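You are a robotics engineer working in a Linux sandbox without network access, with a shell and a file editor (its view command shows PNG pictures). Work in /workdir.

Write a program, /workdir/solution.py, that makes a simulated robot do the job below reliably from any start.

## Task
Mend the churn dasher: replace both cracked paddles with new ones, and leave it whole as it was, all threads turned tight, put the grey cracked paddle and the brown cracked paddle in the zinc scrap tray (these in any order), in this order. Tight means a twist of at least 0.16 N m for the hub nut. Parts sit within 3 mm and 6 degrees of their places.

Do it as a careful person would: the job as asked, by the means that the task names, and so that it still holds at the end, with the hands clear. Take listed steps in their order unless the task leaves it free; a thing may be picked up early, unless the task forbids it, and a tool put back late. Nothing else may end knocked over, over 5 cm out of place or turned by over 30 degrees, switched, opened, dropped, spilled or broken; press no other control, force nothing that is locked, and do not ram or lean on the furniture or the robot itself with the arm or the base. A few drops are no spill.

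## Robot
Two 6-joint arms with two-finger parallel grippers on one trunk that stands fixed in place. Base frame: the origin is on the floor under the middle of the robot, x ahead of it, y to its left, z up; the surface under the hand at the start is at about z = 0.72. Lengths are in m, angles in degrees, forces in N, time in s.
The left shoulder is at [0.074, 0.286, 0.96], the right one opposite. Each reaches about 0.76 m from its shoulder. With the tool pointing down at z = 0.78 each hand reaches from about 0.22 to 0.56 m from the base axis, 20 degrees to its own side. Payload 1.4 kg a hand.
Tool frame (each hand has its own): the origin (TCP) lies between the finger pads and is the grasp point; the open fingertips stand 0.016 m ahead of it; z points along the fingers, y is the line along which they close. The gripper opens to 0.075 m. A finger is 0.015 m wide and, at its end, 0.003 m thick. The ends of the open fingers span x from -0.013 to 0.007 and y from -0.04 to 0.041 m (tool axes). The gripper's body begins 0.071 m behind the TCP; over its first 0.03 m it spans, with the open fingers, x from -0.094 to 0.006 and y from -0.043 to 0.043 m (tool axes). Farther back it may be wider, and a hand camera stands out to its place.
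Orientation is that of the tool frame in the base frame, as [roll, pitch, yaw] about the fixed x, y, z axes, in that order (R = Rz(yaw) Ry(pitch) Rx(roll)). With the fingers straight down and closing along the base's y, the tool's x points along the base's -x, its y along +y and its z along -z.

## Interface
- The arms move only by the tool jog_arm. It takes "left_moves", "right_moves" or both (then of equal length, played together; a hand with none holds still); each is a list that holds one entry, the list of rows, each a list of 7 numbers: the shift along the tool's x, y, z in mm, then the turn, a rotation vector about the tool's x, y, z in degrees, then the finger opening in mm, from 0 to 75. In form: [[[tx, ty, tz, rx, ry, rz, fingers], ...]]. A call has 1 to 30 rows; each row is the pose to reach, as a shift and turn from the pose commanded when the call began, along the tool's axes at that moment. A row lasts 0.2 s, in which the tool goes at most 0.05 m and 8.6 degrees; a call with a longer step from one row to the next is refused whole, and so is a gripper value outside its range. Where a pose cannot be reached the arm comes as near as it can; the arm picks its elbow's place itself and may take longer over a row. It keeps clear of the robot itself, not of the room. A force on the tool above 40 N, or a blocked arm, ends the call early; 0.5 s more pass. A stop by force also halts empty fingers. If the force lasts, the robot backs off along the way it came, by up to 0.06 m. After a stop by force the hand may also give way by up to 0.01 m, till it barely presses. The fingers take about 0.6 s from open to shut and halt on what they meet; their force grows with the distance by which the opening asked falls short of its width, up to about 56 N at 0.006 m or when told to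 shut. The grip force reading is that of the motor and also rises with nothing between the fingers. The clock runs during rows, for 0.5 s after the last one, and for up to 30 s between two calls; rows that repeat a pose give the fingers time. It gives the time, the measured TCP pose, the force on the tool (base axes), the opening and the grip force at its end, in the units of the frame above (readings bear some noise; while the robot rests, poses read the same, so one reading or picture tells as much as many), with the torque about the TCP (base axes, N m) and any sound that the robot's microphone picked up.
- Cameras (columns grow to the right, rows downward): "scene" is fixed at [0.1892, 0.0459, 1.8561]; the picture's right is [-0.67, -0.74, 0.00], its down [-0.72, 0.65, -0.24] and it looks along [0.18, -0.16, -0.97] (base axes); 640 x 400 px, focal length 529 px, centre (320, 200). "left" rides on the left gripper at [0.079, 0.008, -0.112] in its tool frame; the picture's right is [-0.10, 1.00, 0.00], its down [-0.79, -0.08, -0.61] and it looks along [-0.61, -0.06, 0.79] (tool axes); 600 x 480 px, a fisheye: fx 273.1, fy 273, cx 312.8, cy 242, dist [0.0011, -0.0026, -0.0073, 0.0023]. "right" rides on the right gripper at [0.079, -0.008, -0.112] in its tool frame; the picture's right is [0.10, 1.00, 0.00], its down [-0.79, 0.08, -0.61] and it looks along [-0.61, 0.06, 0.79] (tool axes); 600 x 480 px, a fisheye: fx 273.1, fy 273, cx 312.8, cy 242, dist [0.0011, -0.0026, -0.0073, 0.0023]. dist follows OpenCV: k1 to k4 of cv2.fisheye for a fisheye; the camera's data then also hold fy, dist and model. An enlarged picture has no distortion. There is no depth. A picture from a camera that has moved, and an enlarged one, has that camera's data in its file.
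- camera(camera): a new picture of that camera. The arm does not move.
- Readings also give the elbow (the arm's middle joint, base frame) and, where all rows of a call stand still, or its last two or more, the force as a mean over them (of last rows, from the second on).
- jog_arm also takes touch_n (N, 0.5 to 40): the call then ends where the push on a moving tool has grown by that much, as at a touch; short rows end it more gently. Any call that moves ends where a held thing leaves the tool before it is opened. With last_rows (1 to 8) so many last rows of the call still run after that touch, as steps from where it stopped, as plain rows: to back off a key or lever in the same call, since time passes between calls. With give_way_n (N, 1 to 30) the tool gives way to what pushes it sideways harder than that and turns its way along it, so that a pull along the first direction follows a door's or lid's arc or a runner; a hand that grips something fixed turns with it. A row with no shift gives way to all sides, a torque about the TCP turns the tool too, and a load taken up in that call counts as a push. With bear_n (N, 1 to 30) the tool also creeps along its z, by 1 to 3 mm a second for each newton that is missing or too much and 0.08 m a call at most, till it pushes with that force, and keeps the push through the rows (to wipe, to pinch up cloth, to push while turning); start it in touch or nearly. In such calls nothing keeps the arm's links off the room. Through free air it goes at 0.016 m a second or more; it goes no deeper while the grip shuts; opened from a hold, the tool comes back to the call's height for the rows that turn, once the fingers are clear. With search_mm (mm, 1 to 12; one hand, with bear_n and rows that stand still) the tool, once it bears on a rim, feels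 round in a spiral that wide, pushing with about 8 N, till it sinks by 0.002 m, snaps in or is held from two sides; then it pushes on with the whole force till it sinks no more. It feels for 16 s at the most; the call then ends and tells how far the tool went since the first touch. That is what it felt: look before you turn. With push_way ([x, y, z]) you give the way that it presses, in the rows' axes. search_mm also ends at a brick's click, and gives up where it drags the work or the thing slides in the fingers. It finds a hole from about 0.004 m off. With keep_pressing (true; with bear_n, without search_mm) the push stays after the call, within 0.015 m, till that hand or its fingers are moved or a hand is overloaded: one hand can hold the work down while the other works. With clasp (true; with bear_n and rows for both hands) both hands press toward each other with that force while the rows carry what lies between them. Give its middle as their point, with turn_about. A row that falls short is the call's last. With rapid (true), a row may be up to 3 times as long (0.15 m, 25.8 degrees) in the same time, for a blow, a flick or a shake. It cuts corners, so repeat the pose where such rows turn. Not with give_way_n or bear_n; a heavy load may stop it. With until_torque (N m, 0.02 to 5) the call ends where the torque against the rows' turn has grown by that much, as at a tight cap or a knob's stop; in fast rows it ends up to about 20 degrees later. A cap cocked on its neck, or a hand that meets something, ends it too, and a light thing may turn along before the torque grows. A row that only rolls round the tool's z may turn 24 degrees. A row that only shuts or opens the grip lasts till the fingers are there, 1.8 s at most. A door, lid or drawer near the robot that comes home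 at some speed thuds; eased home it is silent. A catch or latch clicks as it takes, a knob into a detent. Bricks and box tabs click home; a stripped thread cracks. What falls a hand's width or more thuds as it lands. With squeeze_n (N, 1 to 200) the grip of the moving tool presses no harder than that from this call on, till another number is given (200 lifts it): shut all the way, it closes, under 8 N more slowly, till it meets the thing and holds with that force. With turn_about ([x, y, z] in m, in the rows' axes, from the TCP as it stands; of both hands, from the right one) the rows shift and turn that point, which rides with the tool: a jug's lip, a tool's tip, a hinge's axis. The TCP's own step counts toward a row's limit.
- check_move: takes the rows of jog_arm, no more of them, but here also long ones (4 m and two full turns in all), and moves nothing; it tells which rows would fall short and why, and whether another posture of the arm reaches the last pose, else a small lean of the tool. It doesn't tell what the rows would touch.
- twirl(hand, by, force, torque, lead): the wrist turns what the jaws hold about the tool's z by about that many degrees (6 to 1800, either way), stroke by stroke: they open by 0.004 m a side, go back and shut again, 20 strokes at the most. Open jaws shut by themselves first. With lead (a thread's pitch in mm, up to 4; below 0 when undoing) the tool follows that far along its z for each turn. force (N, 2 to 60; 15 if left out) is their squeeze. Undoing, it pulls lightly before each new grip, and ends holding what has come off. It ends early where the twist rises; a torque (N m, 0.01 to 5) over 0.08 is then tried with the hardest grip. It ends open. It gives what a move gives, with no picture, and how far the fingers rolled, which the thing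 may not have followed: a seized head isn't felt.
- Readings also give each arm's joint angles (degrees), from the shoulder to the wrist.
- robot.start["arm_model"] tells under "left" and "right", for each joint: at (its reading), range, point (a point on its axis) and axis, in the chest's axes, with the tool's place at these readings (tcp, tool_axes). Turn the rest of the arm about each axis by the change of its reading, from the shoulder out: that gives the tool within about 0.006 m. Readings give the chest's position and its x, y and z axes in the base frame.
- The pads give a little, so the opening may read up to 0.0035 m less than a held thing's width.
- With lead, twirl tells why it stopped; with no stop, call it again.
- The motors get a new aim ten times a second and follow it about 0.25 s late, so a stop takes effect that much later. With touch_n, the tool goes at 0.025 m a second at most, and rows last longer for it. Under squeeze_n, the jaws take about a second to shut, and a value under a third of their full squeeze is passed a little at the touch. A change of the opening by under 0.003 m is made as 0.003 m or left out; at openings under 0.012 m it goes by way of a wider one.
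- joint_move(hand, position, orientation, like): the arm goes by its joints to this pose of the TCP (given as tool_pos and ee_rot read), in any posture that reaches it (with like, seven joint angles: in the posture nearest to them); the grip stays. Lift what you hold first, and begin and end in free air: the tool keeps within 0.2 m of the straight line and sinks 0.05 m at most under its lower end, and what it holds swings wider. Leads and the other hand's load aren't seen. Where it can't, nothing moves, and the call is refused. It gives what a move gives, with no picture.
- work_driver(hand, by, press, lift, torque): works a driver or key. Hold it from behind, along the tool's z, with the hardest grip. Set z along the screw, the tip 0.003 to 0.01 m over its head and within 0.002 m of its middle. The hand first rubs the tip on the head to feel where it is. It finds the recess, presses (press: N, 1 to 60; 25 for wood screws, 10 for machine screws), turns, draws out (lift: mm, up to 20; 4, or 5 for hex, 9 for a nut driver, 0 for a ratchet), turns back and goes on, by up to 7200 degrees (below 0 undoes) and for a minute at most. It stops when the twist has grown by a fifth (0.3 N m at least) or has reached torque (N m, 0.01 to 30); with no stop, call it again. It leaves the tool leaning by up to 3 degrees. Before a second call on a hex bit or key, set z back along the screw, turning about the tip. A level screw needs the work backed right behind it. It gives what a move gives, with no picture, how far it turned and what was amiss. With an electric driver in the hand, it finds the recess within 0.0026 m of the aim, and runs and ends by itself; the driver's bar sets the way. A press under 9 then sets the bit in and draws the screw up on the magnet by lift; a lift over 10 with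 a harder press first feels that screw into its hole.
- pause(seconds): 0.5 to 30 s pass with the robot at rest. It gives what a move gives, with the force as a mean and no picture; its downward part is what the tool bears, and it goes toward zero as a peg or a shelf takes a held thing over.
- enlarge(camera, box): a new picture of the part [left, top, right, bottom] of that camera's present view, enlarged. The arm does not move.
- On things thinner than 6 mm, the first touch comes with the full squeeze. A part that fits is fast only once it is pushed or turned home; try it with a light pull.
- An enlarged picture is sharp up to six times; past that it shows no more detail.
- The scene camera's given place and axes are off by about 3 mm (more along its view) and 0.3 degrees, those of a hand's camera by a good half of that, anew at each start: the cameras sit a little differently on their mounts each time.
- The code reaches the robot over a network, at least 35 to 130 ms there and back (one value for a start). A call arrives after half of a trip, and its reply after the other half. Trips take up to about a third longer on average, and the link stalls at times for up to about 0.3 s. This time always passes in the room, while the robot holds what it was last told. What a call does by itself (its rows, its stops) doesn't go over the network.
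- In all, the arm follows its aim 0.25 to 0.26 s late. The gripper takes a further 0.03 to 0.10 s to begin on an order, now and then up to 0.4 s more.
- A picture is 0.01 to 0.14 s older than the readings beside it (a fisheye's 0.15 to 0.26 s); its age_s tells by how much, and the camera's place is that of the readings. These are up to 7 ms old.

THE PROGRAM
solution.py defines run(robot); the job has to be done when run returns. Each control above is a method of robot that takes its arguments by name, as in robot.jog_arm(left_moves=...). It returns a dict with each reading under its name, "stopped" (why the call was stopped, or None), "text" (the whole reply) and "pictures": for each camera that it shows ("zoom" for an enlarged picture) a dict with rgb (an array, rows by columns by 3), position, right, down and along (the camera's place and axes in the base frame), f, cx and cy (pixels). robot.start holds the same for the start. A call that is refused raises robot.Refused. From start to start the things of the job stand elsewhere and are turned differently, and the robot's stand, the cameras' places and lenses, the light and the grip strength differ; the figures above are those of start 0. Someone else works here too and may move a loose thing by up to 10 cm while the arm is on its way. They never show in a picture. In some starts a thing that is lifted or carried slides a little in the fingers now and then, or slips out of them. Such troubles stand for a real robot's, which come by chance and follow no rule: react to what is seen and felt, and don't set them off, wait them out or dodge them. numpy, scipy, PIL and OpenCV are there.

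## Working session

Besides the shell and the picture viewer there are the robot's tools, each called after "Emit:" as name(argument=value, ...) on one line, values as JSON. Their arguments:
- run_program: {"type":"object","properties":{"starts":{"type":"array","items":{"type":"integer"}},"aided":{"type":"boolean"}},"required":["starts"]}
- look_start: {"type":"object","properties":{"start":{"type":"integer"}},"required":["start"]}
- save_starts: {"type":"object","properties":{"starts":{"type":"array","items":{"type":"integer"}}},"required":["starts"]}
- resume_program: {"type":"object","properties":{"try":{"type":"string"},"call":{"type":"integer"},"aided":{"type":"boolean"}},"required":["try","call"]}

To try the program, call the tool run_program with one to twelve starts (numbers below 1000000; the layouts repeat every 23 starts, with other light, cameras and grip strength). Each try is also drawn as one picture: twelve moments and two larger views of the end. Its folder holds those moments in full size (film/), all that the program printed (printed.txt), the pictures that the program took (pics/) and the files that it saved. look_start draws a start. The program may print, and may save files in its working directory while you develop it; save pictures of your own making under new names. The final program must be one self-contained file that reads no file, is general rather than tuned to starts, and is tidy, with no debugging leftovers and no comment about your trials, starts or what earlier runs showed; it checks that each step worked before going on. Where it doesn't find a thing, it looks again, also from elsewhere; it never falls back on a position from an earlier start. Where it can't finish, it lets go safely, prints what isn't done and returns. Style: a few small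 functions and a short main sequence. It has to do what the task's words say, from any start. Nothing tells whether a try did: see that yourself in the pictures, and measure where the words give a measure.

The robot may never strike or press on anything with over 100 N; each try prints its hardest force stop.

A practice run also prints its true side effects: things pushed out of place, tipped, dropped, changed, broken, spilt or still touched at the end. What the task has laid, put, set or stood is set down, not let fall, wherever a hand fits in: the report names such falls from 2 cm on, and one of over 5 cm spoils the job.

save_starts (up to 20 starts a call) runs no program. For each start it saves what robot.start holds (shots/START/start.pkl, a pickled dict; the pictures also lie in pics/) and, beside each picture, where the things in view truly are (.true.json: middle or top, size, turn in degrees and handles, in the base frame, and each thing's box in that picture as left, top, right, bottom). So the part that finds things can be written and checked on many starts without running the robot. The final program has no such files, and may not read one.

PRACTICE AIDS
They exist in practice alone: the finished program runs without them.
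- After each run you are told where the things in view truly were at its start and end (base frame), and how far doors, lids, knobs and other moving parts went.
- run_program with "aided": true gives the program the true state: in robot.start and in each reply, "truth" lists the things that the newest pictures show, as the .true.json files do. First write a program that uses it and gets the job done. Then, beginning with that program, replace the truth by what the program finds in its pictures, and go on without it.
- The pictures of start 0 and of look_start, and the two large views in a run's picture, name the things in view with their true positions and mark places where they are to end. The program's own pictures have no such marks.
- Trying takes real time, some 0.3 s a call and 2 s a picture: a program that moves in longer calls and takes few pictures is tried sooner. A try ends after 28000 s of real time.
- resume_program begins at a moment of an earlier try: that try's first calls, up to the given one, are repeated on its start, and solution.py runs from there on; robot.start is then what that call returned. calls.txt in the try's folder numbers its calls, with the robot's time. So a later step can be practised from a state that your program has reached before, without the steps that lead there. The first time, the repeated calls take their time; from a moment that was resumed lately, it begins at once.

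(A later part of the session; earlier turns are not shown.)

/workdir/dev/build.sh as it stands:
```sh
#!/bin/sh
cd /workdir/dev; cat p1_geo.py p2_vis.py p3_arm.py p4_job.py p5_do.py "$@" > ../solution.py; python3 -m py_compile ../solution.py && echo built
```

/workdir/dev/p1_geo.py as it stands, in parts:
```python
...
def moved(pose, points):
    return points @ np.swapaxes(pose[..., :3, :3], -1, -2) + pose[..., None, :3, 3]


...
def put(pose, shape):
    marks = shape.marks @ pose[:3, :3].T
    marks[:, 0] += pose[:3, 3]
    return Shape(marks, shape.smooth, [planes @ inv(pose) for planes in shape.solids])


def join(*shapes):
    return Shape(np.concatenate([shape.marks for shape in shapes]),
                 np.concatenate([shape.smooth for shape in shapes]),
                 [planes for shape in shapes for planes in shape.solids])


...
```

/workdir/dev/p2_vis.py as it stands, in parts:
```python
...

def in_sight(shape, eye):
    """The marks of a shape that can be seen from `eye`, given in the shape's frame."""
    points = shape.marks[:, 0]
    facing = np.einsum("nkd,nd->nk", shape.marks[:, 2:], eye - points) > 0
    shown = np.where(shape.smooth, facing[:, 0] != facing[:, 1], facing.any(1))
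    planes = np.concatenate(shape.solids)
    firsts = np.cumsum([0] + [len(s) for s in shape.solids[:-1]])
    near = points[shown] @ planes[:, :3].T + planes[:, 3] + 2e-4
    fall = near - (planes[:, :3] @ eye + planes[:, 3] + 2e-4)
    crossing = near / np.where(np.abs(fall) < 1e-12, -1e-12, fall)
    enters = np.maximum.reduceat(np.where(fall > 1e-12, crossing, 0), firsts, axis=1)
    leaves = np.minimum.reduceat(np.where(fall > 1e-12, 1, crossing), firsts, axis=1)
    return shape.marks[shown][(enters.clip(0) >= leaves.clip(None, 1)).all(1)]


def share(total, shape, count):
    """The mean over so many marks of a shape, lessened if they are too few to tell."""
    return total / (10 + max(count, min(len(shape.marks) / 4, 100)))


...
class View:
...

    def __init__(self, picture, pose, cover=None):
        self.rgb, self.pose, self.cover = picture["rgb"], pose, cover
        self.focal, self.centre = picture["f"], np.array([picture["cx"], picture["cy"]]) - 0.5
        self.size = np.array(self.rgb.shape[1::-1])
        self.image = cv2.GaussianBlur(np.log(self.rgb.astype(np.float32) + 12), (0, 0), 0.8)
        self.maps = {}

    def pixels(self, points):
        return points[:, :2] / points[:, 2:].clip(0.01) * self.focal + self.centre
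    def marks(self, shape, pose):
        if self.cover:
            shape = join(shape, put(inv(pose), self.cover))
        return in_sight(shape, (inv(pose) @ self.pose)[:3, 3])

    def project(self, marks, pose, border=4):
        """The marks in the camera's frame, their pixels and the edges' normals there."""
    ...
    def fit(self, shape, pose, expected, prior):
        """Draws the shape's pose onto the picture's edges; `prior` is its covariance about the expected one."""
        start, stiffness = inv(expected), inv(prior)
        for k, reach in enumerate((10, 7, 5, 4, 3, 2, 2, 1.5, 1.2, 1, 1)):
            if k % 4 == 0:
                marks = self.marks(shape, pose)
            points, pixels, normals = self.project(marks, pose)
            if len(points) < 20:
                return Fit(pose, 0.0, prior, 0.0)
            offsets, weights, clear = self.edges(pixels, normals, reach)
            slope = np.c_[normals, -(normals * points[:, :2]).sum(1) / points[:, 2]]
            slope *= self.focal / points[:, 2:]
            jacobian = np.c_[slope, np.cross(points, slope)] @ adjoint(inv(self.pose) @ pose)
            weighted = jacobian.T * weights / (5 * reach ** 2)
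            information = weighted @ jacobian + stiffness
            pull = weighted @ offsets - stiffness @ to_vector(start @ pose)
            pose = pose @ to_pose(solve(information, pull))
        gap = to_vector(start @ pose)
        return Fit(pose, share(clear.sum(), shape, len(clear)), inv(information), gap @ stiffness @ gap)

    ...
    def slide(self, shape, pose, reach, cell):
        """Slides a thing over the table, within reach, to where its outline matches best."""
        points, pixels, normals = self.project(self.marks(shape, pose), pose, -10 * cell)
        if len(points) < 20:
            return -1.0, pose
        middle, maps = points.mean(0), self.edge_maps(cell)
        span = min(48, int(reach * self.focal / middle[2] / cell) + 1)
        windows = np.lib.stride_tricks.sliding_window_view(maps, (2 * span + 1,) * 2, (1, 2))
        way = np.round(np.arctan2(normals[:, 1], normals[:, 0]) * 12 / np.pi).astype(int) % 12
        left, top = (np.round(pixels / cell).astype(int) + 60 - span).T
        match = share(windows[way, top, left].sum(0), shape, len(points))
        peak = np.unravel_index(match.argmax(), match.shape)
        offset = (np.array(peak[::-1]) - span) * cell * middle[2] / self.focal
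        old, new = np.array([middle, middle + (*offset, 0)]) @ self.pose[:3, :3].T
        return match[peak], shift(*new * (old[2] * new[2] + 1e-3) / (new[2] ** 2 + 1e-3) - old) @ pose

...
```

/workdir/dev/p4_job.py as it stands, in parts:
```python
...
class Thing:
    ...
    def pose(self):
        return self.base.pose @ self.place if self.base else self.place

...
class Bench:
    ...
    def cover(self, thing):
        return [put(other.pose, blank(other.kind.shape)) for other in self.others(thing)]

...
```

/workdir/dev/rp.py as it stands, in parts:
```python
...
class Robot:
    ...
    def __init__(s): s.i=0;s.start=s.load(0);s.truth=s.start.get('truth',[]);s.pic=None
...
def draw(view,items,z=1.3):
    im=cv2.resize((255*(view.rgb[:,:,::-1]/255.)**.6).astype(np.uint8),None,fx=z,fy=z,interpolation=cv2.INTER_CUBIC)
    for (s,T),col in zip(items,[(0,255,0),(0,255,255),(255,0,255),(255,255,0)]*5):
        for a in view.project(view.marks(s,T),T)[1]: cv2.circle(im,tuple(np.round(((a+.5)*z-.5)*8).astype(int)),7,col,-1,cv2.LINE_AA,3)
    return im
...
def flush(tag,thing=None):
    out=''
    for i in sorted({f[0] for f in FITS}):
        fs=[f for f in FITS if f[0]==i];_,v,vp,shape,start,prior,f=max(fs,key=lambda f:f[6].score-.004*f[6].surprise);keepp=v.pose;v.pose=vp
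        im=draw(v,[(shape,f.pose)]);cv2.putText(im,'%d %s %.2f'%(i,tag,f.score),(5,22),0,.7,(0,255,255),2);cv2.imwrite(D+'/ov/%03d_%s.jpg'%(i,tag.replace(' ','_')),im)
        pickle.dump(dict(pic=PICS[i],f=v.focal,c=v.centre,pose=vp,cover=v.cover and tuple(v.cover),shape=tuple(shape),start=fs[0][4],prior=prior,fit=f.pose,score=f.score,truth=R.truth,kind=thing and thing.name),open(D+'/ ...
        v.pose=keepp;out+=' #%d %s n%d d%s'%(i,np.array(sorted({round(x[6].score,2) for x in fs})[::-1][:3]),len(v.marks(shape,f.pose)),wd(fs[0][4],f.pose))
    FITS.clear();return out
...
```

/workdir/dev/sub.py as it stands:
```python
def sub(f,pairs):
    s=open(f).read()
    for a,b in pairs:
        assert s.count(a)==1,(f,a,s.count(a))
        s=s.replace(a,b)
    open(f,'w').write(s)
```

```bash
cd /workdir/dev; mkdir -p old/v4; cp p*.py mock.py rp.py rec.py old/v4/; cat sub.py; python3 - <<'E'
from sub import sub
sub('p2_vis.py',[
('''def in_sight(shape, eye):
    """The marks of a shape that can be seen from `eye`, given in the shape's frame."""
    points = shape.marks[:, 0]
    facing = np.einsum("nkd,nd->nk", shape.marks[:, 2:], eye - points) > 0
    shown = np.where(shape.smooth, facing[:, 0] != facing[:, 1], facing.any(1))
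    planes = np.concatenate(shape.solids)
    firsts = np.cumsum([0] + [len(s) for s in shape.solids[:-1]])
    near = points[shown] @ planes[:, :3].T + planes[:, 3] + 2e-4
''','''def in_sight(points, solids, eye):
    """Which of the points none of the solids hides from `eye`."""
    planes = np.concatenate(solids)
    firsts = np.cumsum([0] + [len(s) for s in solids[:-1]])
    near = points @ planes[:, :3].T + planes[:, 3] + 2e-4
'''),
('''    return shape.marks[shown][(enters.clip(0) >= leaves.clip(None, 1)).all(1)]


def share(total, shape, count):
    """The mean over so many marks of a shape, lessened if they are too few to tell."""
    return total / (10 + max(count, min(len(shape.marks) / 4, 100)))
''','''    return (enters.clip(0) >= leaves.clip(None, 1)).all(1)
'''),
('''    def __init__(self, picture, pose, cover=None):
        self.rgb, self.pose, self.cover = picture["rgb"], pose, cover
''','''    def __init__(self, picture, pose, cover):
        self.rgb, self.pose, self.cover = picture["rgb"], pose, cover
'''),
('''        self.maps = {}
''','''        self.maps = {}
        self.need = 0.35  # a thing scores less if not this share of it shows
'''),
('''        if self.cover:
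            shape = join(shape, put(inv(pose), self.cover))
        return in_sight(shape, (inv(pose) @ self.pose)[:3, 3])
''','''        """The marks of a shape that show, and how many are needed for a full score."""
        eye = (inv(pose) @ self.pose)[:3, 3]
        facing = np.einsum("nkd,nd->nk", shape.marks[:, 2:], eye - shape.marks[:, 0]) > 0
        marks = shape.marks[np.where(shape.smooth, facing[:, 0] != facing[:, 1], facing.any(1))]
        marks = marks[in_sight(marks[:, 0], shape.solids, eye)]
        return marks[in_sight(moved(pose, marks[:, 0]), self.cover.solids, self.pose[:3, 3])], self.need * len(marks)
'''),
('''                marks = self.marks(shape, pose)
''','''                marks, needed = self.marks(shape, pose)
'''),
('''share(clear.sum(), shape, len(clear))''','''clear.sum() / (10 + max(len(clear), needed))'''),
('''        points, pixels, normals = self.project(self.marks(shape, pose), pose, -10 * cell)
''','''        marks, needed = self.marks(shape, pose)
        points, pixels, normals = self.project(marks, pose, -10 * cell)
'''),
('''share(windows[way, top, left].sum(0), shape, len(points))''','''windows[way, top, left].sum(0) / (10 + max(len(points), needed))'''),
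])
E
sed -i 's/view.marks(s,T),T)/view.marks(s,T)[0],T)/; s/len(v.marks(shape,f.pose))/len(v.marks(shape,f.pose)[0])/' rp.py; cat t26.py | head -40
```

```text
def sub(f,pairs):
    s=open(f).read()
    for a,b in pairs:
        assert s.count(a)==1,(f,a,s.count(a))
        s=s.replace(a,b)
    open(f,'w').write(s)
exec(open('t22.py').read().split('for st,c in')[0])
def draw(view,items,z=1.0):
    im=cv2.resize((255*(view.rgb[:,:,::-1]/255.)**.6).astype(np.uint8),None,fx=z,fy=z,interpolation=cv2.INTER_CUBIC)
    for (s,T),col in zip(items,[(0,255,0),(255,0,255),(0,255,255),(255,255,0)]*5):
        for a in view.project(view.marks(s,T),T)[1]: cv2.circle(im,tuple(np.round(((a+.5)*z-.5)*8).astype(int)),9,col,-1,cv2.LINE_AA,3)
    return im
D='/workdir/runs/011_start3/ov/';ims=[]
for n in sys.argv[1:]:
    f=glob.glob(D+n+'*.pkl')[0]
    d=pickle.load(open(f,'rb'));v=View(dict(rgb=cv2.imread(d['pic'])[:,:,::-1],f=d['f'],cx=d['c'][0]+.5,cy=d['c'][1]+.5),d['pose'],d['cover'] and Shape(*d['cover']));sh=Shape(*d['shape'])
    S0=pickle.load(open('/workdir/shots/3/start.pkl','rb'));a=Arm(types.SimpleNamespace(start=S0),'right',dict(S0));hand=v.pose@inv(a.mount);t0=time.time()
    if 'paddle' in f: sh=PADDLE.shape
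    pr=seen_from(inv(d['start'])@hand,spread((.003,.0015,.003),(1,5,1))) if 'inspect' in f else seen_from(inv(d['start'])@hand,spread(.0015,.7))+upright(d['start'],(.01,.01,.001),(.5,.5,5));d['prior']=pr
    if 'inspect' in f: fit=v.locate(sh,hand@turn('y',(0,-5,5,-10,10,-16,16))@inv(hand)@d['start'],d['prior'],.01)
    else:
        m=shift(*d['start'][:3,3]);fit=v.locate(sh,m@turn('z',(0,-8,8))@inv(m)@d['start'],d['prior'],.02)
    old=v.fit(sh,d['fit'],d['fit'],d['prior']);print(n,old.score,fit.score,v.size,v.focal)
    im=draw(v,[(sh,old.pose),(sh,fit.pose)]);k=640/max(im.shape);im=cv2.resize(im,None,fx=k,fy=k,interpolation=cv2.INTER_AREA);o=np.zeros((640,640,3),np.uint8);o[:im.shape[0],:im.shape[1]]=im;ims.append(o)
cv2.imwrite('/workdir/v/a.png',np.vstack([np.hstack(ims[i:i+3]) for i in range(0,len(ims),3)]))
```

```bash
cd /workdir/dev; ls; wc -l p*.py; cat p1_geo.py
```

```text
ba.py
build.sh
cal.pkl
ck.py
dbg.py
dev.txt
e1.py
e2.py
e3.py
e4.py
e5.py
e6.py
e7.py
embed.py
items.pkl
items2.pkl
kin.py
ld.py
lg.sh
lib0.py
mock.py
mont.py
o1.txt
o2.txt
old
p1_geo.py
p2_vis.py
p3_arm.py
p4_job.py
p5_do.py
rec.py
rp.py
rpall.sh
seq.pkl
sub.py
t1.py
t10.py
t11.py
t12.py
t13.py
t14.py
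t15.py
t16.py
t17.py
t18.py
t19.py
t2.py
t20.py
t21.py
t22.py
t23.py
t24.py
t25.py
t26.py
t27.py
t28.py
t29.py
t3.py
t30.py
t31.py
t4.py
t5.py
t6.py
t7.py
t8.py
t9.py
vis0.py
x0.py
x1.py
  251 p1_geo.py
  163 p2_vis.py
  225 p3_arm.py
  203 p4_job.py
  397 p5_do.py
 1239 total
"""Mends the churn dasher, then lays the cracked paddles in the scrap tray.

Things are found by fitting their edges to the pictures, and each look through a
hand's camera also refines that arm's calibration. A part that no single grasp can
take to its goal is set down on the table on the way and grasped anew.
Lengths are in m, angles in degrees, and a pose is a 4 x 4 matrix.
"""
from collections import namedtuple
from itertools import product

import cv2
import numpy as np
from numpy.linalg import inv, norm, solve
from scipy.spatial import ConvexHull
from scipy.spatial.transform import Rotation

TABLE = 0.72
HUB_TOP, STUD_TOP = 0.1343, 0.150
NUT_HEIGHT, NUT_FLANGE, NUT_PITCH, THREAD = 0.024, 0.0065, 0.00125, 0.008
UP = np.array([0.0, 0.0, 1.0])


class Trouble(Exception):
    """A step did not work."""


# ---------------------------------------------------------------- poses

def shift(x=0.0, y=0.0, z=0.0):
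    point = np.stack(np.broadcast_arrays(x, y, z), -1)
    pose = np.zeros(point.shape[:-1] + (4, 4)) + np.eye(4)
    pose[..., :3, 3] = point
    return pose


def turn(axis, degrees):
    i, j = {"x": (1, 2), "y": (2, 0), "z": (0, 1)}[axis]
    cos, sin = np.cos(np.radians(degrees)), np.sin(np.radians(degrees))
    pose = np.zeros(np.shape(degrees) + (4, 4)) + np.eye(4)
    pose[..., i, i], pose[..., i, j], pose[..., j, i], pose[..., j, j] = cos, -sin, sin, cos
    return pose


def to_pose(vector):
    """The pose for a shift and a rotation vector (radians)."""
    pose = np.eye(4)
    pose[:3, :3], pose[:3, 3] = cv2.Rodrigues(np.array(vector[3:], float))[0], vector[:3]
    return pose


def to_vector(pose):
    return np.concatenate([pose[..., :3, 3], Rotation.from_matrix(pose[..., :3, :3]).as_rotvec()], -1)


def moved(pose, points):
    return points @ np.swapaxes(pose[..., :3, :3], -1, -2) + pose[..., None, :3, 3]


def apart(a, b):
    """The distance and the angle between two poses."""
    gap = inv(a) @ b
    cos = (np.trace(gap, axis1=-2, axis2=-1) - 2) / 2
    return norm(gap[..., :3, 3], axis=-1), np.degrees(np.arccos(cos.clip(-1, 1)))


def alike(a, b, distance, angle):
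    gaps = apart(a, b)
    return (gaps[0] < distance) & (gaps[1] < angle)


def spread(shifts, degrees):
    """A pose's covariance from its deviations along and about each axis."""
    return np.diag(np.r_[np.ones(3) * shifts, np.ones(3) * np.radians(degrees)] ** 2)


def adjoint(pose):
    """Takes a small motion given in the frame `pose` to the parent frame."""
    axes = pose[:3, :3]
    return np.block([[axes, np.cross(pose[:3, 3], axes.T).T], [np.zeros((3, 3)), axes]])


def seen_from(frame, covariance):
    return adjoint(frame) @ covariance @ adjoint(frame).T


def grid(xs, ys, yaws, stances=(np.eye(4),)):
    """Each stance at each place and heading."""
    x, y, yaw = np.meshgrid(xs, ys, yaws)
    return ((shift(x, y) @ turn("z", yaw)).reshape(-1, 1, 4, 4) @ stances).reshape(-1, 4, 4)


def hand_pose(point, yaw, lean):
    """Fingers down, camera toward `yaw`, the wrist leaning to the camera's side."""
    return shift(*point) @ turn("z", yaw) @ turn("x", 180) @ turn("y", -lean)


# ---------------------------------------------------------------- shapes

# marks: rows of a point on an edge, the edge's direction and its two faces' normals
# smooth: marks that show only on the outline; solids: convex bodies that hide marks
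Shape = namedtuple("Shape", "marks smooth solids")


def solid(corners):
    planes = np.unique(ConvexHull(corners).equations.round(6), axis=0)
    return Shape(np.zeros((0, 4, 3)), np.zeros(0, bool), [planes])


def block(outline, bottom, top):
    return solid([(x, y, z) for x, y in outline[::1 + len(outline) // 20] for z in (bottom, top)])


def edges(outline, bottom, top, which="top bottom sides", round_=False, pace=0.004):
    """Marks along the edges of an upright prism."""
    outline = np.c_[outline, np.zeros(len(outline))]
    sides = np.roll(outline, -1, 0) - outline
    normals = np.cross(sides, UP) / norm(sides, axis=1)[:, None]
    marks, smooth = [], []
    for k, (corner, side, normal) in enumerate(zip(outline, sides, normals)):
        lines = {"top": (corner + top * UP, side, UP),
                 "bottom": (corner + bottom * UP, side, -UP),
                 "sides": (corner + bottom * UP, (top - bottom) * UP, normals[k - 1])}
        for name in which.split():
            start, line, other = lines[name]
            count = max(1, round(norm(line) / min(pace, pace if round_ else norm(line) / 5)))
            marks += [(start + line * (i + 1) / (count + 1), line / norm(line), normal, other)
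                      for i in range(count)]
            smooth += [round_ and name == "sides"] * count
    return Shape(np.array(marks), np.array(smooth), [])


def prism(outline, bottom, top, *args, **options):
    return join(edges(outline, bottom, top, *args, **options), block(outline, bottom, top))


def ring(radius, count=12):
    """The edge of a hole in a face that looks up."""
    points = np.c_[circle(1, count), np.zeros(count)]
    marks = [(radius * point, np.cross(UP, point), UP, UP) for point in points]
    return Shape(np.array(marks), np.zeros(count, bool), [])


def circle(radius, count):
    angles = np.arange(count) * 2 * np.pi / count
    return radius * np.c_[np.cos(angles), np.sin(angles)]


def strip(x0, x1, width):
    return [(x0, -width / 2), (x1, -width / 2), (x1, width / 2), (x0, width / 2)]


def mirrored(half):
    return [(x, -y) for x, y in half] + half[::-1]


def rounded(length, width, radius):
    centres = np.array(strip(radius - length / 2, length / 2 - radius, width - 2 * radius))
    arc = circle(radius, 12)
    return [centres[k] + arc[(6 + 3 * k + i) % 12] for k in range(4) for i in range(4)]


def put(pose, shape):
    marks = shape.marks @ pose[:3, :3].T
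    marks[:, 0] += pose[:3, 3]
    return Shape(marks, shape.smooth, [planes @ inv(pose) for planes in shape.solids])


def join(*shapes):
    return Shape(np.concatenate([shape.marks for shape in shapes]),
                 np.concatenate([shape.smooth for shape in shapes]),
                 [planes for shape in shapes for planes in shape.solids])


def blank(shape):
    """The shape as something that only hides other things."""
    return Shape(shape.marks[:0], shape.smooth[:0], shape.solids)


# ---------------------------------------------------------------- the things of the job

# boxes: poses and half sizes of what a hand must keep clear of
# stances: how it rests on the table; twins: turns that leave it looking the same
Kind = namedtuple("Kind", "shape boxes stances twins grasps", defaults=[()])
Grasp = namedtuple("Grasp", "pose opening width cost")

TONGUE = [(-0.0312, 0.0058), (-0.0267, 0.0058), (-0.0267, 0.003), (-0.0161, 0.003)]
BLADE = strip(-0.0161, 0.0325, 0.009)
SLOT = [(0.026, 0.005), (0.0202, 0.005), (0.0202, 0.0082), (0.012, 0.0082)]
BODY = [np.linalg.matrix_power([[0, -1], [1, 0]], k) @ corner
        for k in range(4) for corner in [(0.026, -0.026)] + mirrored(SLOT)]


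def nut_grasp(lean):
    return hand_pose((0, 0, 0.021), 0, lean) @ shift(z=-0.007)


# A paddle's frame is at its middle, with its T-shaped tongue toward -x.
PADDLE = Kind(
    join(edges(mirrored(TONGUE + [(-0.0161, 0.0045), (0.0325, 0.0045)]), -0.045, 0.045, "top bottom"),
         *[edges(mirrored([end]), -0.045, 0.045, "top bottom", pace=0.0009) for end in (TONGUE[0], BLADE[2])],
         prism(strip(-0.0325, -0.026, 0.015), -0.035, 0.035, "sides"),
         prism(BLADE, -0.045, 0.045, "sides"),
         block(strip(-0.0312, -0.0267, 0.0116), -0.045, 0.045),
         block(strip(-0.0267, -0.0161, 0.006), -0.045, 0.045),
         *[put(shift(0.0095, -side * 0.0045, z) @ turn("x", side * 90), ring(0.0078))
           for side in (-1, 1) for z in (-0.025, 0, 0.025)]),
    [(shift(), (0.0325, 0.0075, 0.045))],
    np.array([shift(z=0.045), *(shift(z=0.006) @ turn("x", [90, -90]) @ turn("z", [-3, 3]))]),
    turn("x", [0, 180]),
    [Grasp(hand_pose((0.004, 0, 0.031), yaw, lean), 36, 0.009, abs(lean - 20) / 80)
     for yaw in (0, 180) for lean in (0, 10, 20, 30, 40)]
    + [Grasp(hand_pose((0, -0.006 * np.sign(yaw * lean), 0.012), yaw, lean) @ shift(z=-0.016),
             75, 0.065, 0.3) for yaw in (-90, 90) for lean in (-72, -62, 62, 72)])
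NUT = Kind(
    join(prism(circle(0.027, 48), 0, NUT_FLANGE, round_=True),
         prism(circle(0.0157, 30), NUT_FLANGE, NUT_HEIGHT, round_=True),
         put(shift(z=NUT_HEIGHT), ring(0.0041)), put(turn("x", 180), ring(0.0041))),
    [(shift(z=NUT_HEIGHT / 2), (0.026, 0.026, NUT_HEIGHT / 2))],
    shift(z=[0]), turn("z", np.arange(0, 360, 15)),
    [Grasp(nut_grasp(lean), 60, 0.031, abs(lean - 18) / 40) for lean in (8, 18, 26)])
HUB = Kind(
    join(prism(rounded(0.109, 0.109, 0.004), 0, 0.018, round_=True, pace=0.008),
         prism(circle(0.0363, 40), 0.038, 0.044, "top", round_=True),
         prism(circle(0.004, 10), HUB_TOP, STUD_TOP, "sides", round_=True, pace=0.002),
         put(turn("z", 45), join(edges(BODY, 0, HUB_TOP, "top", round_=True, pace=0.002),
                                 prism(strip(-0.026, 0.026, 0.052), 0.044, HUB_TOP, "bottom sides")))),
    [(shift(z=0.01), (0.055, 0.055, 0.01)), (shift(z=0.075), (0.004, 0.004, 0.075)),
     (turn("z", 45) @ shift(z=HUB_TOP / 2), (0.026, 0.026, HUB_TOP / 2))],
    shift(z=[0]), turn("z", [0, 90, 180, 270]))
REST = Kind(
    join(prism(strip(-0.0416, 0.0416, 0.128), 0, 0.011),
         *[put(shift(y=y + side), prism(strip(-0.0115, 0.0355, 0.0085), 0.011, 0.033, "top sides"))
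           for y in (-0.03, 0.03) for side in (-0.0094, 0.0094)]),
    [(shift(z=0.006), (0.042, 0.065, 0.006)), (shift(0.012, 0, 0.017), (0.024, 0.044, 0.017))],
    shift(z=[0]), shift(z=[0]))
TRAY = Kind(
    join(edges(rounded(0.2, 0.15, 0.014), 0, 0.03, "top", round_=True, pace=0.006),
         edges(rounded(0.19, 0.14, 0.012), 0, 0.03, "bottom", round_=True, pace=0.006),
         block(rounded(0.186, 0.136, 0.012), 0, 0.004),
         *[put(wall, block(strip(-0.001, 0.001, length), 0, 0.029))
           for wall, length in [(shift(x), 0.13) for x in (-0.097, 0.097)]
           + [(shift(y=y) @ turn("z", 90), 0.18) for y in (-0.072, 0.072)]]),
    [(shift(z=0.002), (0.1, 0.075, 0.002))]
    + [(shift(x, 0, 0.015), (0.003, 0.075, 0.015)) for x in (-0.097, 0.097)]
    + [(shift(0, y, 0.015), (0.1, 0.003, 0.015)) for y in (-0.072, 0.072)],
    shift(z=[0]), turn("z", [0, 180]))

HUB_SLOTS = turn("z", [45, 135, 225, 315]) @ shift(0.0453, 0, 0.089)
REST_SLOTS = shift(-0.0005, [-0.03, 0.03], 0.0565)
NUT_SEAT = shift(z=HUB_TOP)
TRAY_FLOOR = shift(z=0.004)
```

```bash
cd /workdir/dev; cat p2_vis.py
```

```text
# ---------------------------------------------------------------- pictures

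Fit = namedtuple("Fit", "pose score covariance surprise")


def picture_pose(picture):
    pose = shift(*picture["position"])
    axes = np.c_[picture["right"], picture["down"], picture["along"]]
    pose[:3, :3] = Rotation.from_matrix(axes).as_matrix()
    return pose


def enlarged(robot, camera, pixels):
    """An enlarged picture of the part of a camera's view that holds these pixels."""
    size = robot.start["pictures"][camera]["rgb"].shape[1::-1]
    middle, half = (pixels.min(0) + pixels.max(0)) / 2, np.ptp(pixels, axis=0).max() / 2 + 12
    low = np.clip(middle - half, 0, np.subtract(size, 60))
    box = [int(v) for v in np.r_[low, np.clip(middle + half, low + 60, size)]]
    return robot.enlarge(camera=camera, box=box)["pictures"]["zoom"]


def in_sight(points, solids, eye):
    """Which of the points none of the solids hides from `eye`."""
    planes = np.concatenate(solids)
    firsts = np.cumsum([0] + [len(s) for s in solids[:-1]])
    near = points @ planes[:, :3].T + planes[:, 3] + 2e-4
    fall = near - (planes[:, :3] @ eye + planes[:, 3] + 2e-4)
    crossing = near / np.where(np.abs(fall) < 1e-12, -1e-12, fall)
    enters = np.maximum.reduceat(np.where(fall > 1e-12, crossing, 0), firsts, axis=1)
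    leaves = np.minimum.reduceat(np.where(fall > 1e-12, 1, crossing), firsts, axis=1)
    return (enters.clip(0) >= leaves.clip(None, 1)).all(1)


def best(fits):
    return max(fits, key=lambda fit: fit.score - 0.004 * fit.surprise)


class View:
    """A picture without distortion, its camera's pose and what hides things in it."""

    def __init__(self, picture, pose, cover):
        self.rgb, self.pose, self.cover = picture["rgb"], pose, cover
        self.focal, self.centre = picture["f"], np.array([picture["cx"], picture["cy"]]) - 0.5
        self.size = np.array(self.rgb.shape[1::-1])
        self.image = cv2.GaussianBlur(np.log(self.rgb.astype(np.float32) + 12), (0, 0), 0.8)
        self.maps = {}
        self.need = 0.35  # a thing scores less if not this share of it shows

    def pixels(self, points):
        return points[:, :2] / points[:, 2:].clip(0.01) * self.focal + self.centre

    def marks(self, shape, pose):
        """The marks of a shape that show, and how many are needed for a full score."""
        eye = (inv(pose) @ self.pose)[:3, 3]
        facing = np.einsum("nkd,nd->nk", shape.marks[:, 2:], eye - shape.marks[:, 0]) > 0
        marks = shape.marks[np.where(shape.smooth, facing[:, 0] != facing[:, 1], facing.any(1))]
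        marks = marks[in_sight(marks[:, 0], shape.solids, eye)]
        return marks[in_sight(moved(pose, marks[:, 0]), self.cover.solids, self.pose[:3, 3])], self.need * len(marks)

    def project(self, marks, pose, border=4):
        """The marks in the camera's frame, their pixels and the edges' normals there."""
        seen = inv(self.pose) @ pose
        points = moved(seen, marks[:, 0])
        pixels = self.pixels(points)
        along = self.pixels(points + 1e-3 * marks[:, 1] @ seen[:3, :3].T) - pixels
        length = norm(along, axis=1) + 1e-9
        keep = ((pixels > border) & (pixels < self.size - 1 - border)).all(1)
        keep &= (points[:, 2] > 0.02) & (length * points[:, 2] > 2.5e-4 * self.focal)
        return points[keep], pixels[keep], (along[:, ::-1] * (1, -1) / length[:, None])[keep]

    def edges(self, pixels, normals, reach):
        """How far along each normal the picture's edge lies, and how clear it is."""
        step = max(1.0, reach / 3)
        count = int(3 * reach / step) + 4
        across = np.arange(-count, count + 1) * step
        along = normals[:, ::-1] * (1, -1)
        grid = (pixels[:, None, None] + normals[:, None, None] * across[:, None, None]
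                + along[:, None, None] * np.arange(-3, 4)[:, None]).astype(np.float32)
        colours = cv2.remap(self.image, grid.reshape(len(pixels), -1, 2), None, cv2.INTER_LINEAR,
                            borderMode=cv2.BORDER_REPLICATE).reshape(*grid.shape[:3], 3).mean(2)
        change = norm(colours[:, 2:] - colours[:, :-2], axis=2)
        before, here, after = change[:, :-2], change[:, 1:-1], change[:, 2:]
        peak = (here >= before) & (here > after)
        bend = np.where(peak, before - 2 * here + after, -1)
        offsets = across[2:-2] + step * 0.5 * (before - after) / bend
        grain = 0.04 + 1.5 * np.percentile(change, 30, axis=1)[:, None]
        weights = peak * here ** 2 / (here ** 2 + grain ** 2) * np.exp(-0.5 * (offsets / reach) ** 2)
        total = weights.sum(1)
        return (weights * offsets).sum(1) / (total + 1e-9), total / (total + 0.3), weights.max(1)

    def fit(self, shape, pose, expected, prior):
        """Draws the shape's pose onto the picture's edges; `prior` is its covariance about the expected one."""
        start, stiffness = inv(expected), inv(prior)
        for k, reach in enumerate((10, 7, 5, 4, 3, 2, 2, 1.5, 1.2, 1, 1)):
            if k % 4 == 0:
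                marks, needed = self.marks(shape, pose)
            points, pixels, normals = self.project(marks, pose)
            if len(points) < 20:
                return Fit(pose, 0.0, prior, 0.0)
            offsets, weights, clear = self.edges(pixels, normals, reach)
            slope = np.c_[normals, -(normals * points[:, :2]).sum(1) / points[:, 2]]
            slope *= self.focal / points[:, 2:]
            jacobian = np.c_[slope, np.cross(points, slope)] @ adjoint(inv(self.pose) @ pose)
            weighted = jacobian.T * weights / (5 * reach ** 2)
            information = weighted @ jacobian + stiffness
            pull = weighted @ offsets - stiffness @ to_vector(start @ pose)
            pose = pose @ to_pose(solve(information, pull))
        gap = to_vector(start @ pose)
        return Fit(pose, clear.sum() / (10 + max(len(clear), needed)), inv(information), gap @ stiffness @ gap)

    def edge_maps(self, cell):
        """Coarse maps of edge strength for twelve directions."""
        if cell not in self.maps:
            smooth = cv2.GaussianBlur(self.image, (0, 0), 0.45 * cell)
            dx, dy = cv2.Scharr(smooth, -1, 1, 0) / 16, cv2.Scharr(smooth, -1, 0, 1) / 16
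            xx, yy, xy = (dx * dx).sum(2), (dy * dy).sum(2), (dx * dy).sum(2)
            strength = np.sqrt(np.hypot(xx - yy, 2 * xy))
            strength /= strength + 0.03 + cv2.blur(strength, (8 * cell, 8 * cell))
            angle = np.arctan2(2 * xy, xx - yy)
            maps = [cv2.GaussianBlur(strength * np.cos(angle - k * np.pi / 6).clip(0) ** 2,
                                     (0, 0), 0.6 * cell)[::cell, ::cell] for k in range(12)]
            self.maps[cell] = np.pad(maps - np.mean(maps, 0), ((0, 0), (60, 60), (60, 60)))
        return self.maps[cell]

    def slide(self, shape, pose, reach, cell):
        """Slides a thing over the table, within reach, to where its outline matches best."""
        marks, needed = self.marks(shape, pose)
        points, pixels, normals = self.project(marks, pose, -10 * cell)
        if len(points) < 20:
            return -1.0, pose
        middle, maps = points.mean(0), self.edge_maps(cell)
        span = min(48, int(reach * self.focal / middle[2] / cell) + 1)
        windows = np.lib.stride_tricks.sliding_window_view(maps, (2 * span + 1,) * 2, (1, 2))
        way = np.round(np.arctan2(normals[:, 1], normals[:, 0]) * 12 / np.pi).astype(int) % 12
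        left, top = (np.round(pixels / cell).astype(int) + 60 - span).T
        match = windows[way, top, left].sum(0) / (10 + max(len(points), needed))
        peak = np.unravel_index(match.argmax(), match.shape)
        offset = (np.array(peak[::-1]) - span) * cell * middle[2] / self.focal
        old, new = np.array([middle, middle + (*offset, 0)]) @ self.pose[:3, :3].T
        return match[peak], shift(*new * (old[2] * new[2] + 1e-3) / (new[2] ** 2 + 1e-3) - old) @ pose

    def search(self, shape, poses, reach, keep):
        """The likeliest poses of a thing, each at the height of one of these and near it."""
        step = 1 + len(shape.marks) // 400
        shape = Shape(shape.marks[::step], shape.smooth[::step], shape.solids)
        distance = norm(poses[:, :3, 3].mean(0) - self.pose[:3, 3])
        cell = int(np.clip(0.0025 * self.focal / distance, 2, 6))
        for count in (4 * keep, keep):
            found, poses = [self.slide(shape, pose, reach, cell) for pose in poses], []
            near = min(reach / 4, 0.006)
            for _, pose in sorted(found, key=lambda entry: -entry[0]):
                if len(poses) < count and not any(alike(pose, other, near, 1200 * near) for other in poses):
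                    poses.append(pose)
            reach = min(reach, 0.025)
        return poses

    def locate(self, shape, poses, prior, reach):
        """The best fit of a thing that lies within reach of one of these poses."""
        ranges = shift(*np.outer(poses[0, :3, 3] - self.pose[:3, 3], (0, -0.02, 0.02, -0.045, 0.045)))
        starts = self.search(shape, (ranges[:, None] @ poses).reshape(-1, 4, 4), reach, 6)
        return best(self.fit(shape, start, poses[0], prior) for start in [poses[0]] + starts)
```

```bash
cd /workdir/dev; cat p3_arm.py
```

```text
# ---------------------------------------------------------------- arms

UPPER_ARM, FOREARM, WRIST, TOOL = 0.264, 0.2522, 0.0741, np.array([0.044, 0.0, 0.166])
LIMITS = np.array([(-140, 140), (-88, 118), (14, 161), (-74, 102), (-88, 88), (-118, 118)])
# for each joint: its play, the lead that its friction takes, and how fast that lead builds up
BACKLASH = np.array([0.18, 0.04, 0.02, 0.04, 0.08, 0.07])
FRICTION = np.array([0.43, 0.85, 0.65, 0.46, 0.58, 0.47])
ONSET = np.array([8, 10, 6, 1.5, 5, 2.5])
# balls (x, y, z, radius) that stand for a finger, and for the rest of the hand
FINGER_BALLS = np.array([(x, thickness / 2, z, thickness / 2) for z, back, thickness in [
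    (0.004, -0.008, 0.004), (-0.014, -0.02, 0.007), (-0.034, -0.04, 0.014), (-0.058, -0.075, 0.02)]
    for x in (0.005 - thickness / 2, back)])
HAND_BALLS = np.array(
    [(x, y, -0.076, 0.006) for x in (-0.09, -0.044, 0.002) for y in (-0.04, 0.04)]
    + [(-0.044, 0, -0.12, 0.055), (-0.044, 0, -0.175, 0.05), (-0.044, 0, -0.24, 0.055),
       (0.035, 0, -0.13, 0.018), (0.082, 0, -0.12, 0.03)])
FINGER = solid([(0.007, -0.0005, 0.017), (-0.003, -0.0005, 0.017), (0.007, 0.004, 0.017),
                (0.008, -0.0005, -0.07), (0.008, 0.02, -0.06), (-0.08, 0, -0.07), (-0.08, 0.012, -0.07)])
BACK = shift(z=-0.05)
Sight = namedtuple("Sight", "anchor joints seen covariance")


def hand_balls(opening):
    finger = FINGER_BALLS + (0, opening / 2000, 0, 0)
    return np.r_[finger, finger * (1, -1, 1, 1), HAND_BALLS]


def tool_pose(joints):
    """The tool's pose in the shoulder's frame."""
    yaw, shoulder, elbow, wrist, side, roll = np.moveaxis(joints, -1, 0)
    return (turn("z", yaw) @ shift(0.02) @ turn("y", shoulder) @ shift(z=UPPER_ARM) @ turn("y", elbow)
            @ shift(z=FOREARM) @ turn("y", wrist) @ shift(z=WRIST) @ turn("x", side) @ turn("z", roll)
            @ shift(*TOOL))


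def joint_angles(pose):
    """The inverse of tool_pose."""
    x, y, z = np.moveaxis(pose[..., :3, 3] - pose[..., :3, :3] @ TOOL, -1, 0)
    yaw = np.arctan2(y, x)
    axes = turn("z", -np.degrees(yaw)) @ pose
    pitch = np.arctan2(axes[..., 0, 2], axes[..., 2, 2]) % (2 * np.pi)
    out, up = np.hypot(x, y) - 0.02 - WRIST * np.sin(pitch), z - WRIST * np.cos(pitch)
    cos = (out ** 2 + up ** 2 - UPPER_ARM ** 2 - FOREARM ** 2) / (2 * UPPER_ARM * FOREARM)
    elbow = np.arccos(cos.clip(-1, 1))
    shoulder = np.arctan2(out, up) - np.arctan2(FOREARM * np.sin(elbow), UPPER_ARM + FOREARM * cos)
    return np.degrees(np.stack([
        yaw, shoulder, elbow, pitch - shoulder - elbow, -np.arcsin(axes[..., 1, 2].clip(-1, 1)),
        np.arctan2(axes[..., 1, 0], axes[..., 1, 1])], -1))


def tool_slopes(joints):
    """The tool's motion in its own frame for each joint's turn and each motion of the shoulder."""
    back = inv(tool_pose(joints))
    return np.c_[to_vector(back @ tool_pose(joints + np.degrees(1e-4) * np.eye(6))).T / 1e-4, adjoint(back)]


def paced(path, rows):
    """Samples a path of joint angles whose pieces take so many rows each, easing in and out."""
    along = np.r_[0, np.cumsum(rows + 1e-6)]
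    parts = np.linspace(0, 1, int(1.3 * along[-1]) + 2)[1:]
    parts = (parts - 0.3 * np.sin(2 * np.pi * parts) / (2 * np.pi)) * along[-1]
    return np.transpose([np.interp(parts, along, column) for column in path.T])


class Arm:
    """One arm. Its poses are true ones: readings corrected by the calibration."""

    def __init__(self, robot, side, state):
        self.robot, self.side, self.state = robot, side, state
        sign = 1 if side == "left" else -1
        self.lens = robot.start["pictures"][side]
        self.given_shoulder = self.shoulder = shift(0.06, 0.3 * sign, 0.96)
        self.given_mount = self.mount = inv(self.read()) @ picture_pose(self.lens)
        self.offsets, self.sights = np.zeros(6), []
        self.home = hand_pose((0.24, 0.5 * sign, 0.98), 180 + 30 * sign, 0)
        self.command, self.opening, self.holds, self.still = self.motors, 75, None, True

    def reading(self, name):
        return np.array(self.state[f"{self.side}_{name}"], float)

    def read(self):
        pose = shift(*self.reading("tool_pos"))
        pose[:3, :3] = Rotation.from_euler("xyz", self.reading("ee_rot"), degrees=True).as_matrix()
        return pose

    @property
    def motors(self):
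        return joint_angles(inv(self.given_shoulder) @ self.read())

    @property
    def joints(self):
        motors = self.motors
        return motors - (0.7 * (self.command - motors)).clip(-BACKLASH, BACKLASH)

    @property
    def pose(self):
        return self.forward(self.joints)

    def forward(self, joints):
        return self.shoulder @ tool_pose(joints + self.offsets)

    def inverse(self, pose):
        return joint_angles(inv(self.shoulder) @ pose) - self.offsets

    def margin(self, pose):
        """How far the joints stay from their limits; below 0 the pose is out of reach."""
        low, high = LIMITS[:, 0] - self.offsets.clip(None, 0), LIMITS[:, 1] - self.offsets.clip(0)
        joints = self.inverse(pose)
        return np.minimum(joints - low, high - joints).min(-1)

    def bearing(self, point):
        """The heading from a point toward this arm's shoulder."""
        x, y = self.shoulder[:2, 3] - point[:2]
        return np.degrees(np.arctan2(y, x))

    def calibrate(self, anchor, seen, covariance):
        """Refits the joints' offsets, the shoulder and the camera's mount to all sights of standing things."""
        self.sights.append(Sight(anchor, self.joints, seen, covariance))
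        anchors = list(dict.fromkeys(id(sight.anchor) for sight in self.sights))
        deviations = np.r_[np.radians([0.7, 0.8, 0.8, 3, 2.5, 4]), 0.012, 0.007, 0.005, np.radians([0.4, 0.6, 0.1]),
                           [0.0015] * 3, np.radians([0.25] * 3), [0.05, 0.05, 0.3] * len(anchors)]
        tip = np.zeros((3, len(deviations)))  # the readings are best in the middle of the work space
        tip[:, :12] = tool_slopes(joint_angles(hand_pose((0.36, 0, -0.16), 180, 0)))[:3] / 0.002
        stiffness, sag = np.diag(deviations ** -2.0) + tip.T @ tip, np.zeros(len(deviations))
        sag[[1, 10]] = np.radians([1.1, -1])  # the upper arm droops, which a tilt of the shoulder offsets
        values = sag
        for _ in range(3):
            information, pull = stiffness.copy(), stiffness @ (sag - values)
            for sight in self.sights:
                in_tool = self.given_mount @ to_pose(values[12:18]) @ sight.seen
                joints, first = sight.joints + np.degrees(values[:6]), 18 + 3 * anchors.index(id(sight.anchor))
                x, y, yaw = values[first:first + 3]
                slopes = np.zeros((6, len(values)))
                slopes[:, :18] = np.c_[adjoint(inv(in_tool)) @ tool_slopes(joints), adjoint(inv(sight.seen))]
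                slopes[[0, 1, 5], range(first, first + 3)] = -1
                pose = self.given_shoulder @ to_pose(values[6:12]) @ tool_pose(joints) @ in_tool
                gap = to_vector(inv(pose) @ sight.anchor @ to_pose((x, y, 0, 0, 0, yaw)))
                weighted = slopes.T @ inv(sight.covariance + seen_from(inv(in_tool), spread(0.0006, 0.25)))
                information, pull = information + weighted @ slopes, pull + weighted @ gap
            values = values + solve(information, pull)
        self.offsets, self.shoulder = np.degrees(values[:6]), self.given_shoulder @ to_pose(values[6:12])
        self.mount = self.given_mount @ to_pose(values[12:18])

    def view(self, points, cover):
        """An enlarged picture from the hand's camera that shows these points."""
        if not self.still:
            self.state.update(self.robot.pause(seconds=0.5))
            self.still = True
        pose = self.pose @ self.mount
        rays = moved(inv(pose), points)
        off_axis = norm(rays[:, :2], axis=1)[:, None] + 1e-9
        angles = np.arctan2(off_axis, rays[:, 2:]).clip(0, 0.8)
        pixels = rays[:, :2] / off_axis * angles * self.lens["f"] + (self.lens["cx"], self.lens["cy"])
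        picture = enlarged(self.robot, self.side, pixels)
        finger = put(shift(y=self.reading("opening") / 2), FINGER)
        fingers = join(finger, put(np.diag([1.0, -1, 1, 1]), finger))
        return View(picture, pose, join(put(self.pose, fingers), *cover))

    def play(self, aims, opening=None, **options):
        """Commands these joint angles, a row each; tells why the call stopped early, if it did."""
        if opening not in (None, self.opening):
            self.opening, aims = opening, np.r_[[self.command], aims]
        for first in range(0, len(aims), 30):
            steps = to_vector(inv(tool_pose(self.command)) @ tool_pose(aims[first:first + 30]))
            rows = [step + [self.opening] for step in (steps * np.repeat([1e3, 180 / np.pi], 3)).tolist()]
            self.state.update(self.robot.jog_arm(**{f"{self.side}_moves": [rows]}, **options))
            stopped, self.still = self.state["stopped"], False
            self.command = self.motors if stopped else aims[first + len(rows) - 1]
            if self.holds and self.reading("opening") < self.holds - 0.004:
                self.holds = None
                raise Trouble(f"a part slipped out of the {self.side} hand")
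            if stopped:
                return stopped
        return None

    def follow(self, joints, opening=None, **options):
        """Runs through these joint angles, a row each, leading each joint by what its friction takes."""
        leads = [(self.command - self.joints).clip(-FRICTION, FRICTION)]
        for step in np.diff(joints, axis=0, prepend=[self.joints]):
            leads.append((leads[-1] + ONSET * step).clip(-FRICTION, FRICTION))
        return self.play(joints + leads[1:], opening, **options)

    def push(self, pose, speed=0.06, **options):
        """Aims straight at a pose, whatever the hand bears against."""
        if self.margin(pose) < -2:
            raise Trouble(f"the {self.side} arm cannot reach {pose[:3, 3].round(3)}")
        start = self.pose
        path = self.inverse(start @ [to_pose(part * to_vector(inv(start) @ pose)) for part in np.linspace(0, 1, 21)])
        distance, angle = apart(start, pose)
        rows = np.maximum(max(distance / (0.2 * speed), angle / 4) / 20, abs(np.diff(path, axis=0)).max(1) / (80 * speed))
        return self.follow(paced(path, rows), **options)

    def move(self, pose, speed=0.06, within=0.003, tries=2):
        """Goes straight to a pose and makes up for what the soft joints leave."""
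        for _ in range(tries):
            if self.push(pose, speed):
                raise Trouble(f"the {self.side} hand met something")
            if alike(self.pose, pose, within, 1000 * within):
                return

    def sweep(self, path, opening=None, pace=15, **options):
        """Runs along a finely sampled path of joint angles, each joint by `pace` a row at most."""
        poses = self.forward(path)
        distances, angles = apart(poses[:-1], poses[1:])
        rows = np.max([distances / 0.04, angles / 22, (abs(np.diff(path, axis=0)) / pace).max(1)], axis=0)
        return self.follow(paced(path, rows), opening, rapid=True, **options)

    def back_off(self):
        """Draws the hand back along its fingers or, where that is out of reach, upward."""
        ways = [self.pose @ BACK, *shift(z=[0.04, 0.03, 0.02]) @ self.pose]
        self.push(next((way for way in ways if self.margin(way) > 0), ways[-1]), 0.1)

    def fingers(self, opening):
        """Sets the fingers and gives the opening that they reach."""
        self.holds, self.opening = None, opening
        self.play(self.command[None])
        return self.reading("opening")

    def go_home(self):
        angles = Rotation.from_matrix(self.home[:3, :3]).as_euler("xyz", degrees=True)
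        self.state.update(self.robot.joint_move(
            hand=self.side, position=self.home[:3, 3].tolist(), orientation=angles.tolist()))
        self.command = self.motors if self.state["stopped"] else joint_angles(inv(self.given_shoulder) @ self.home)
```

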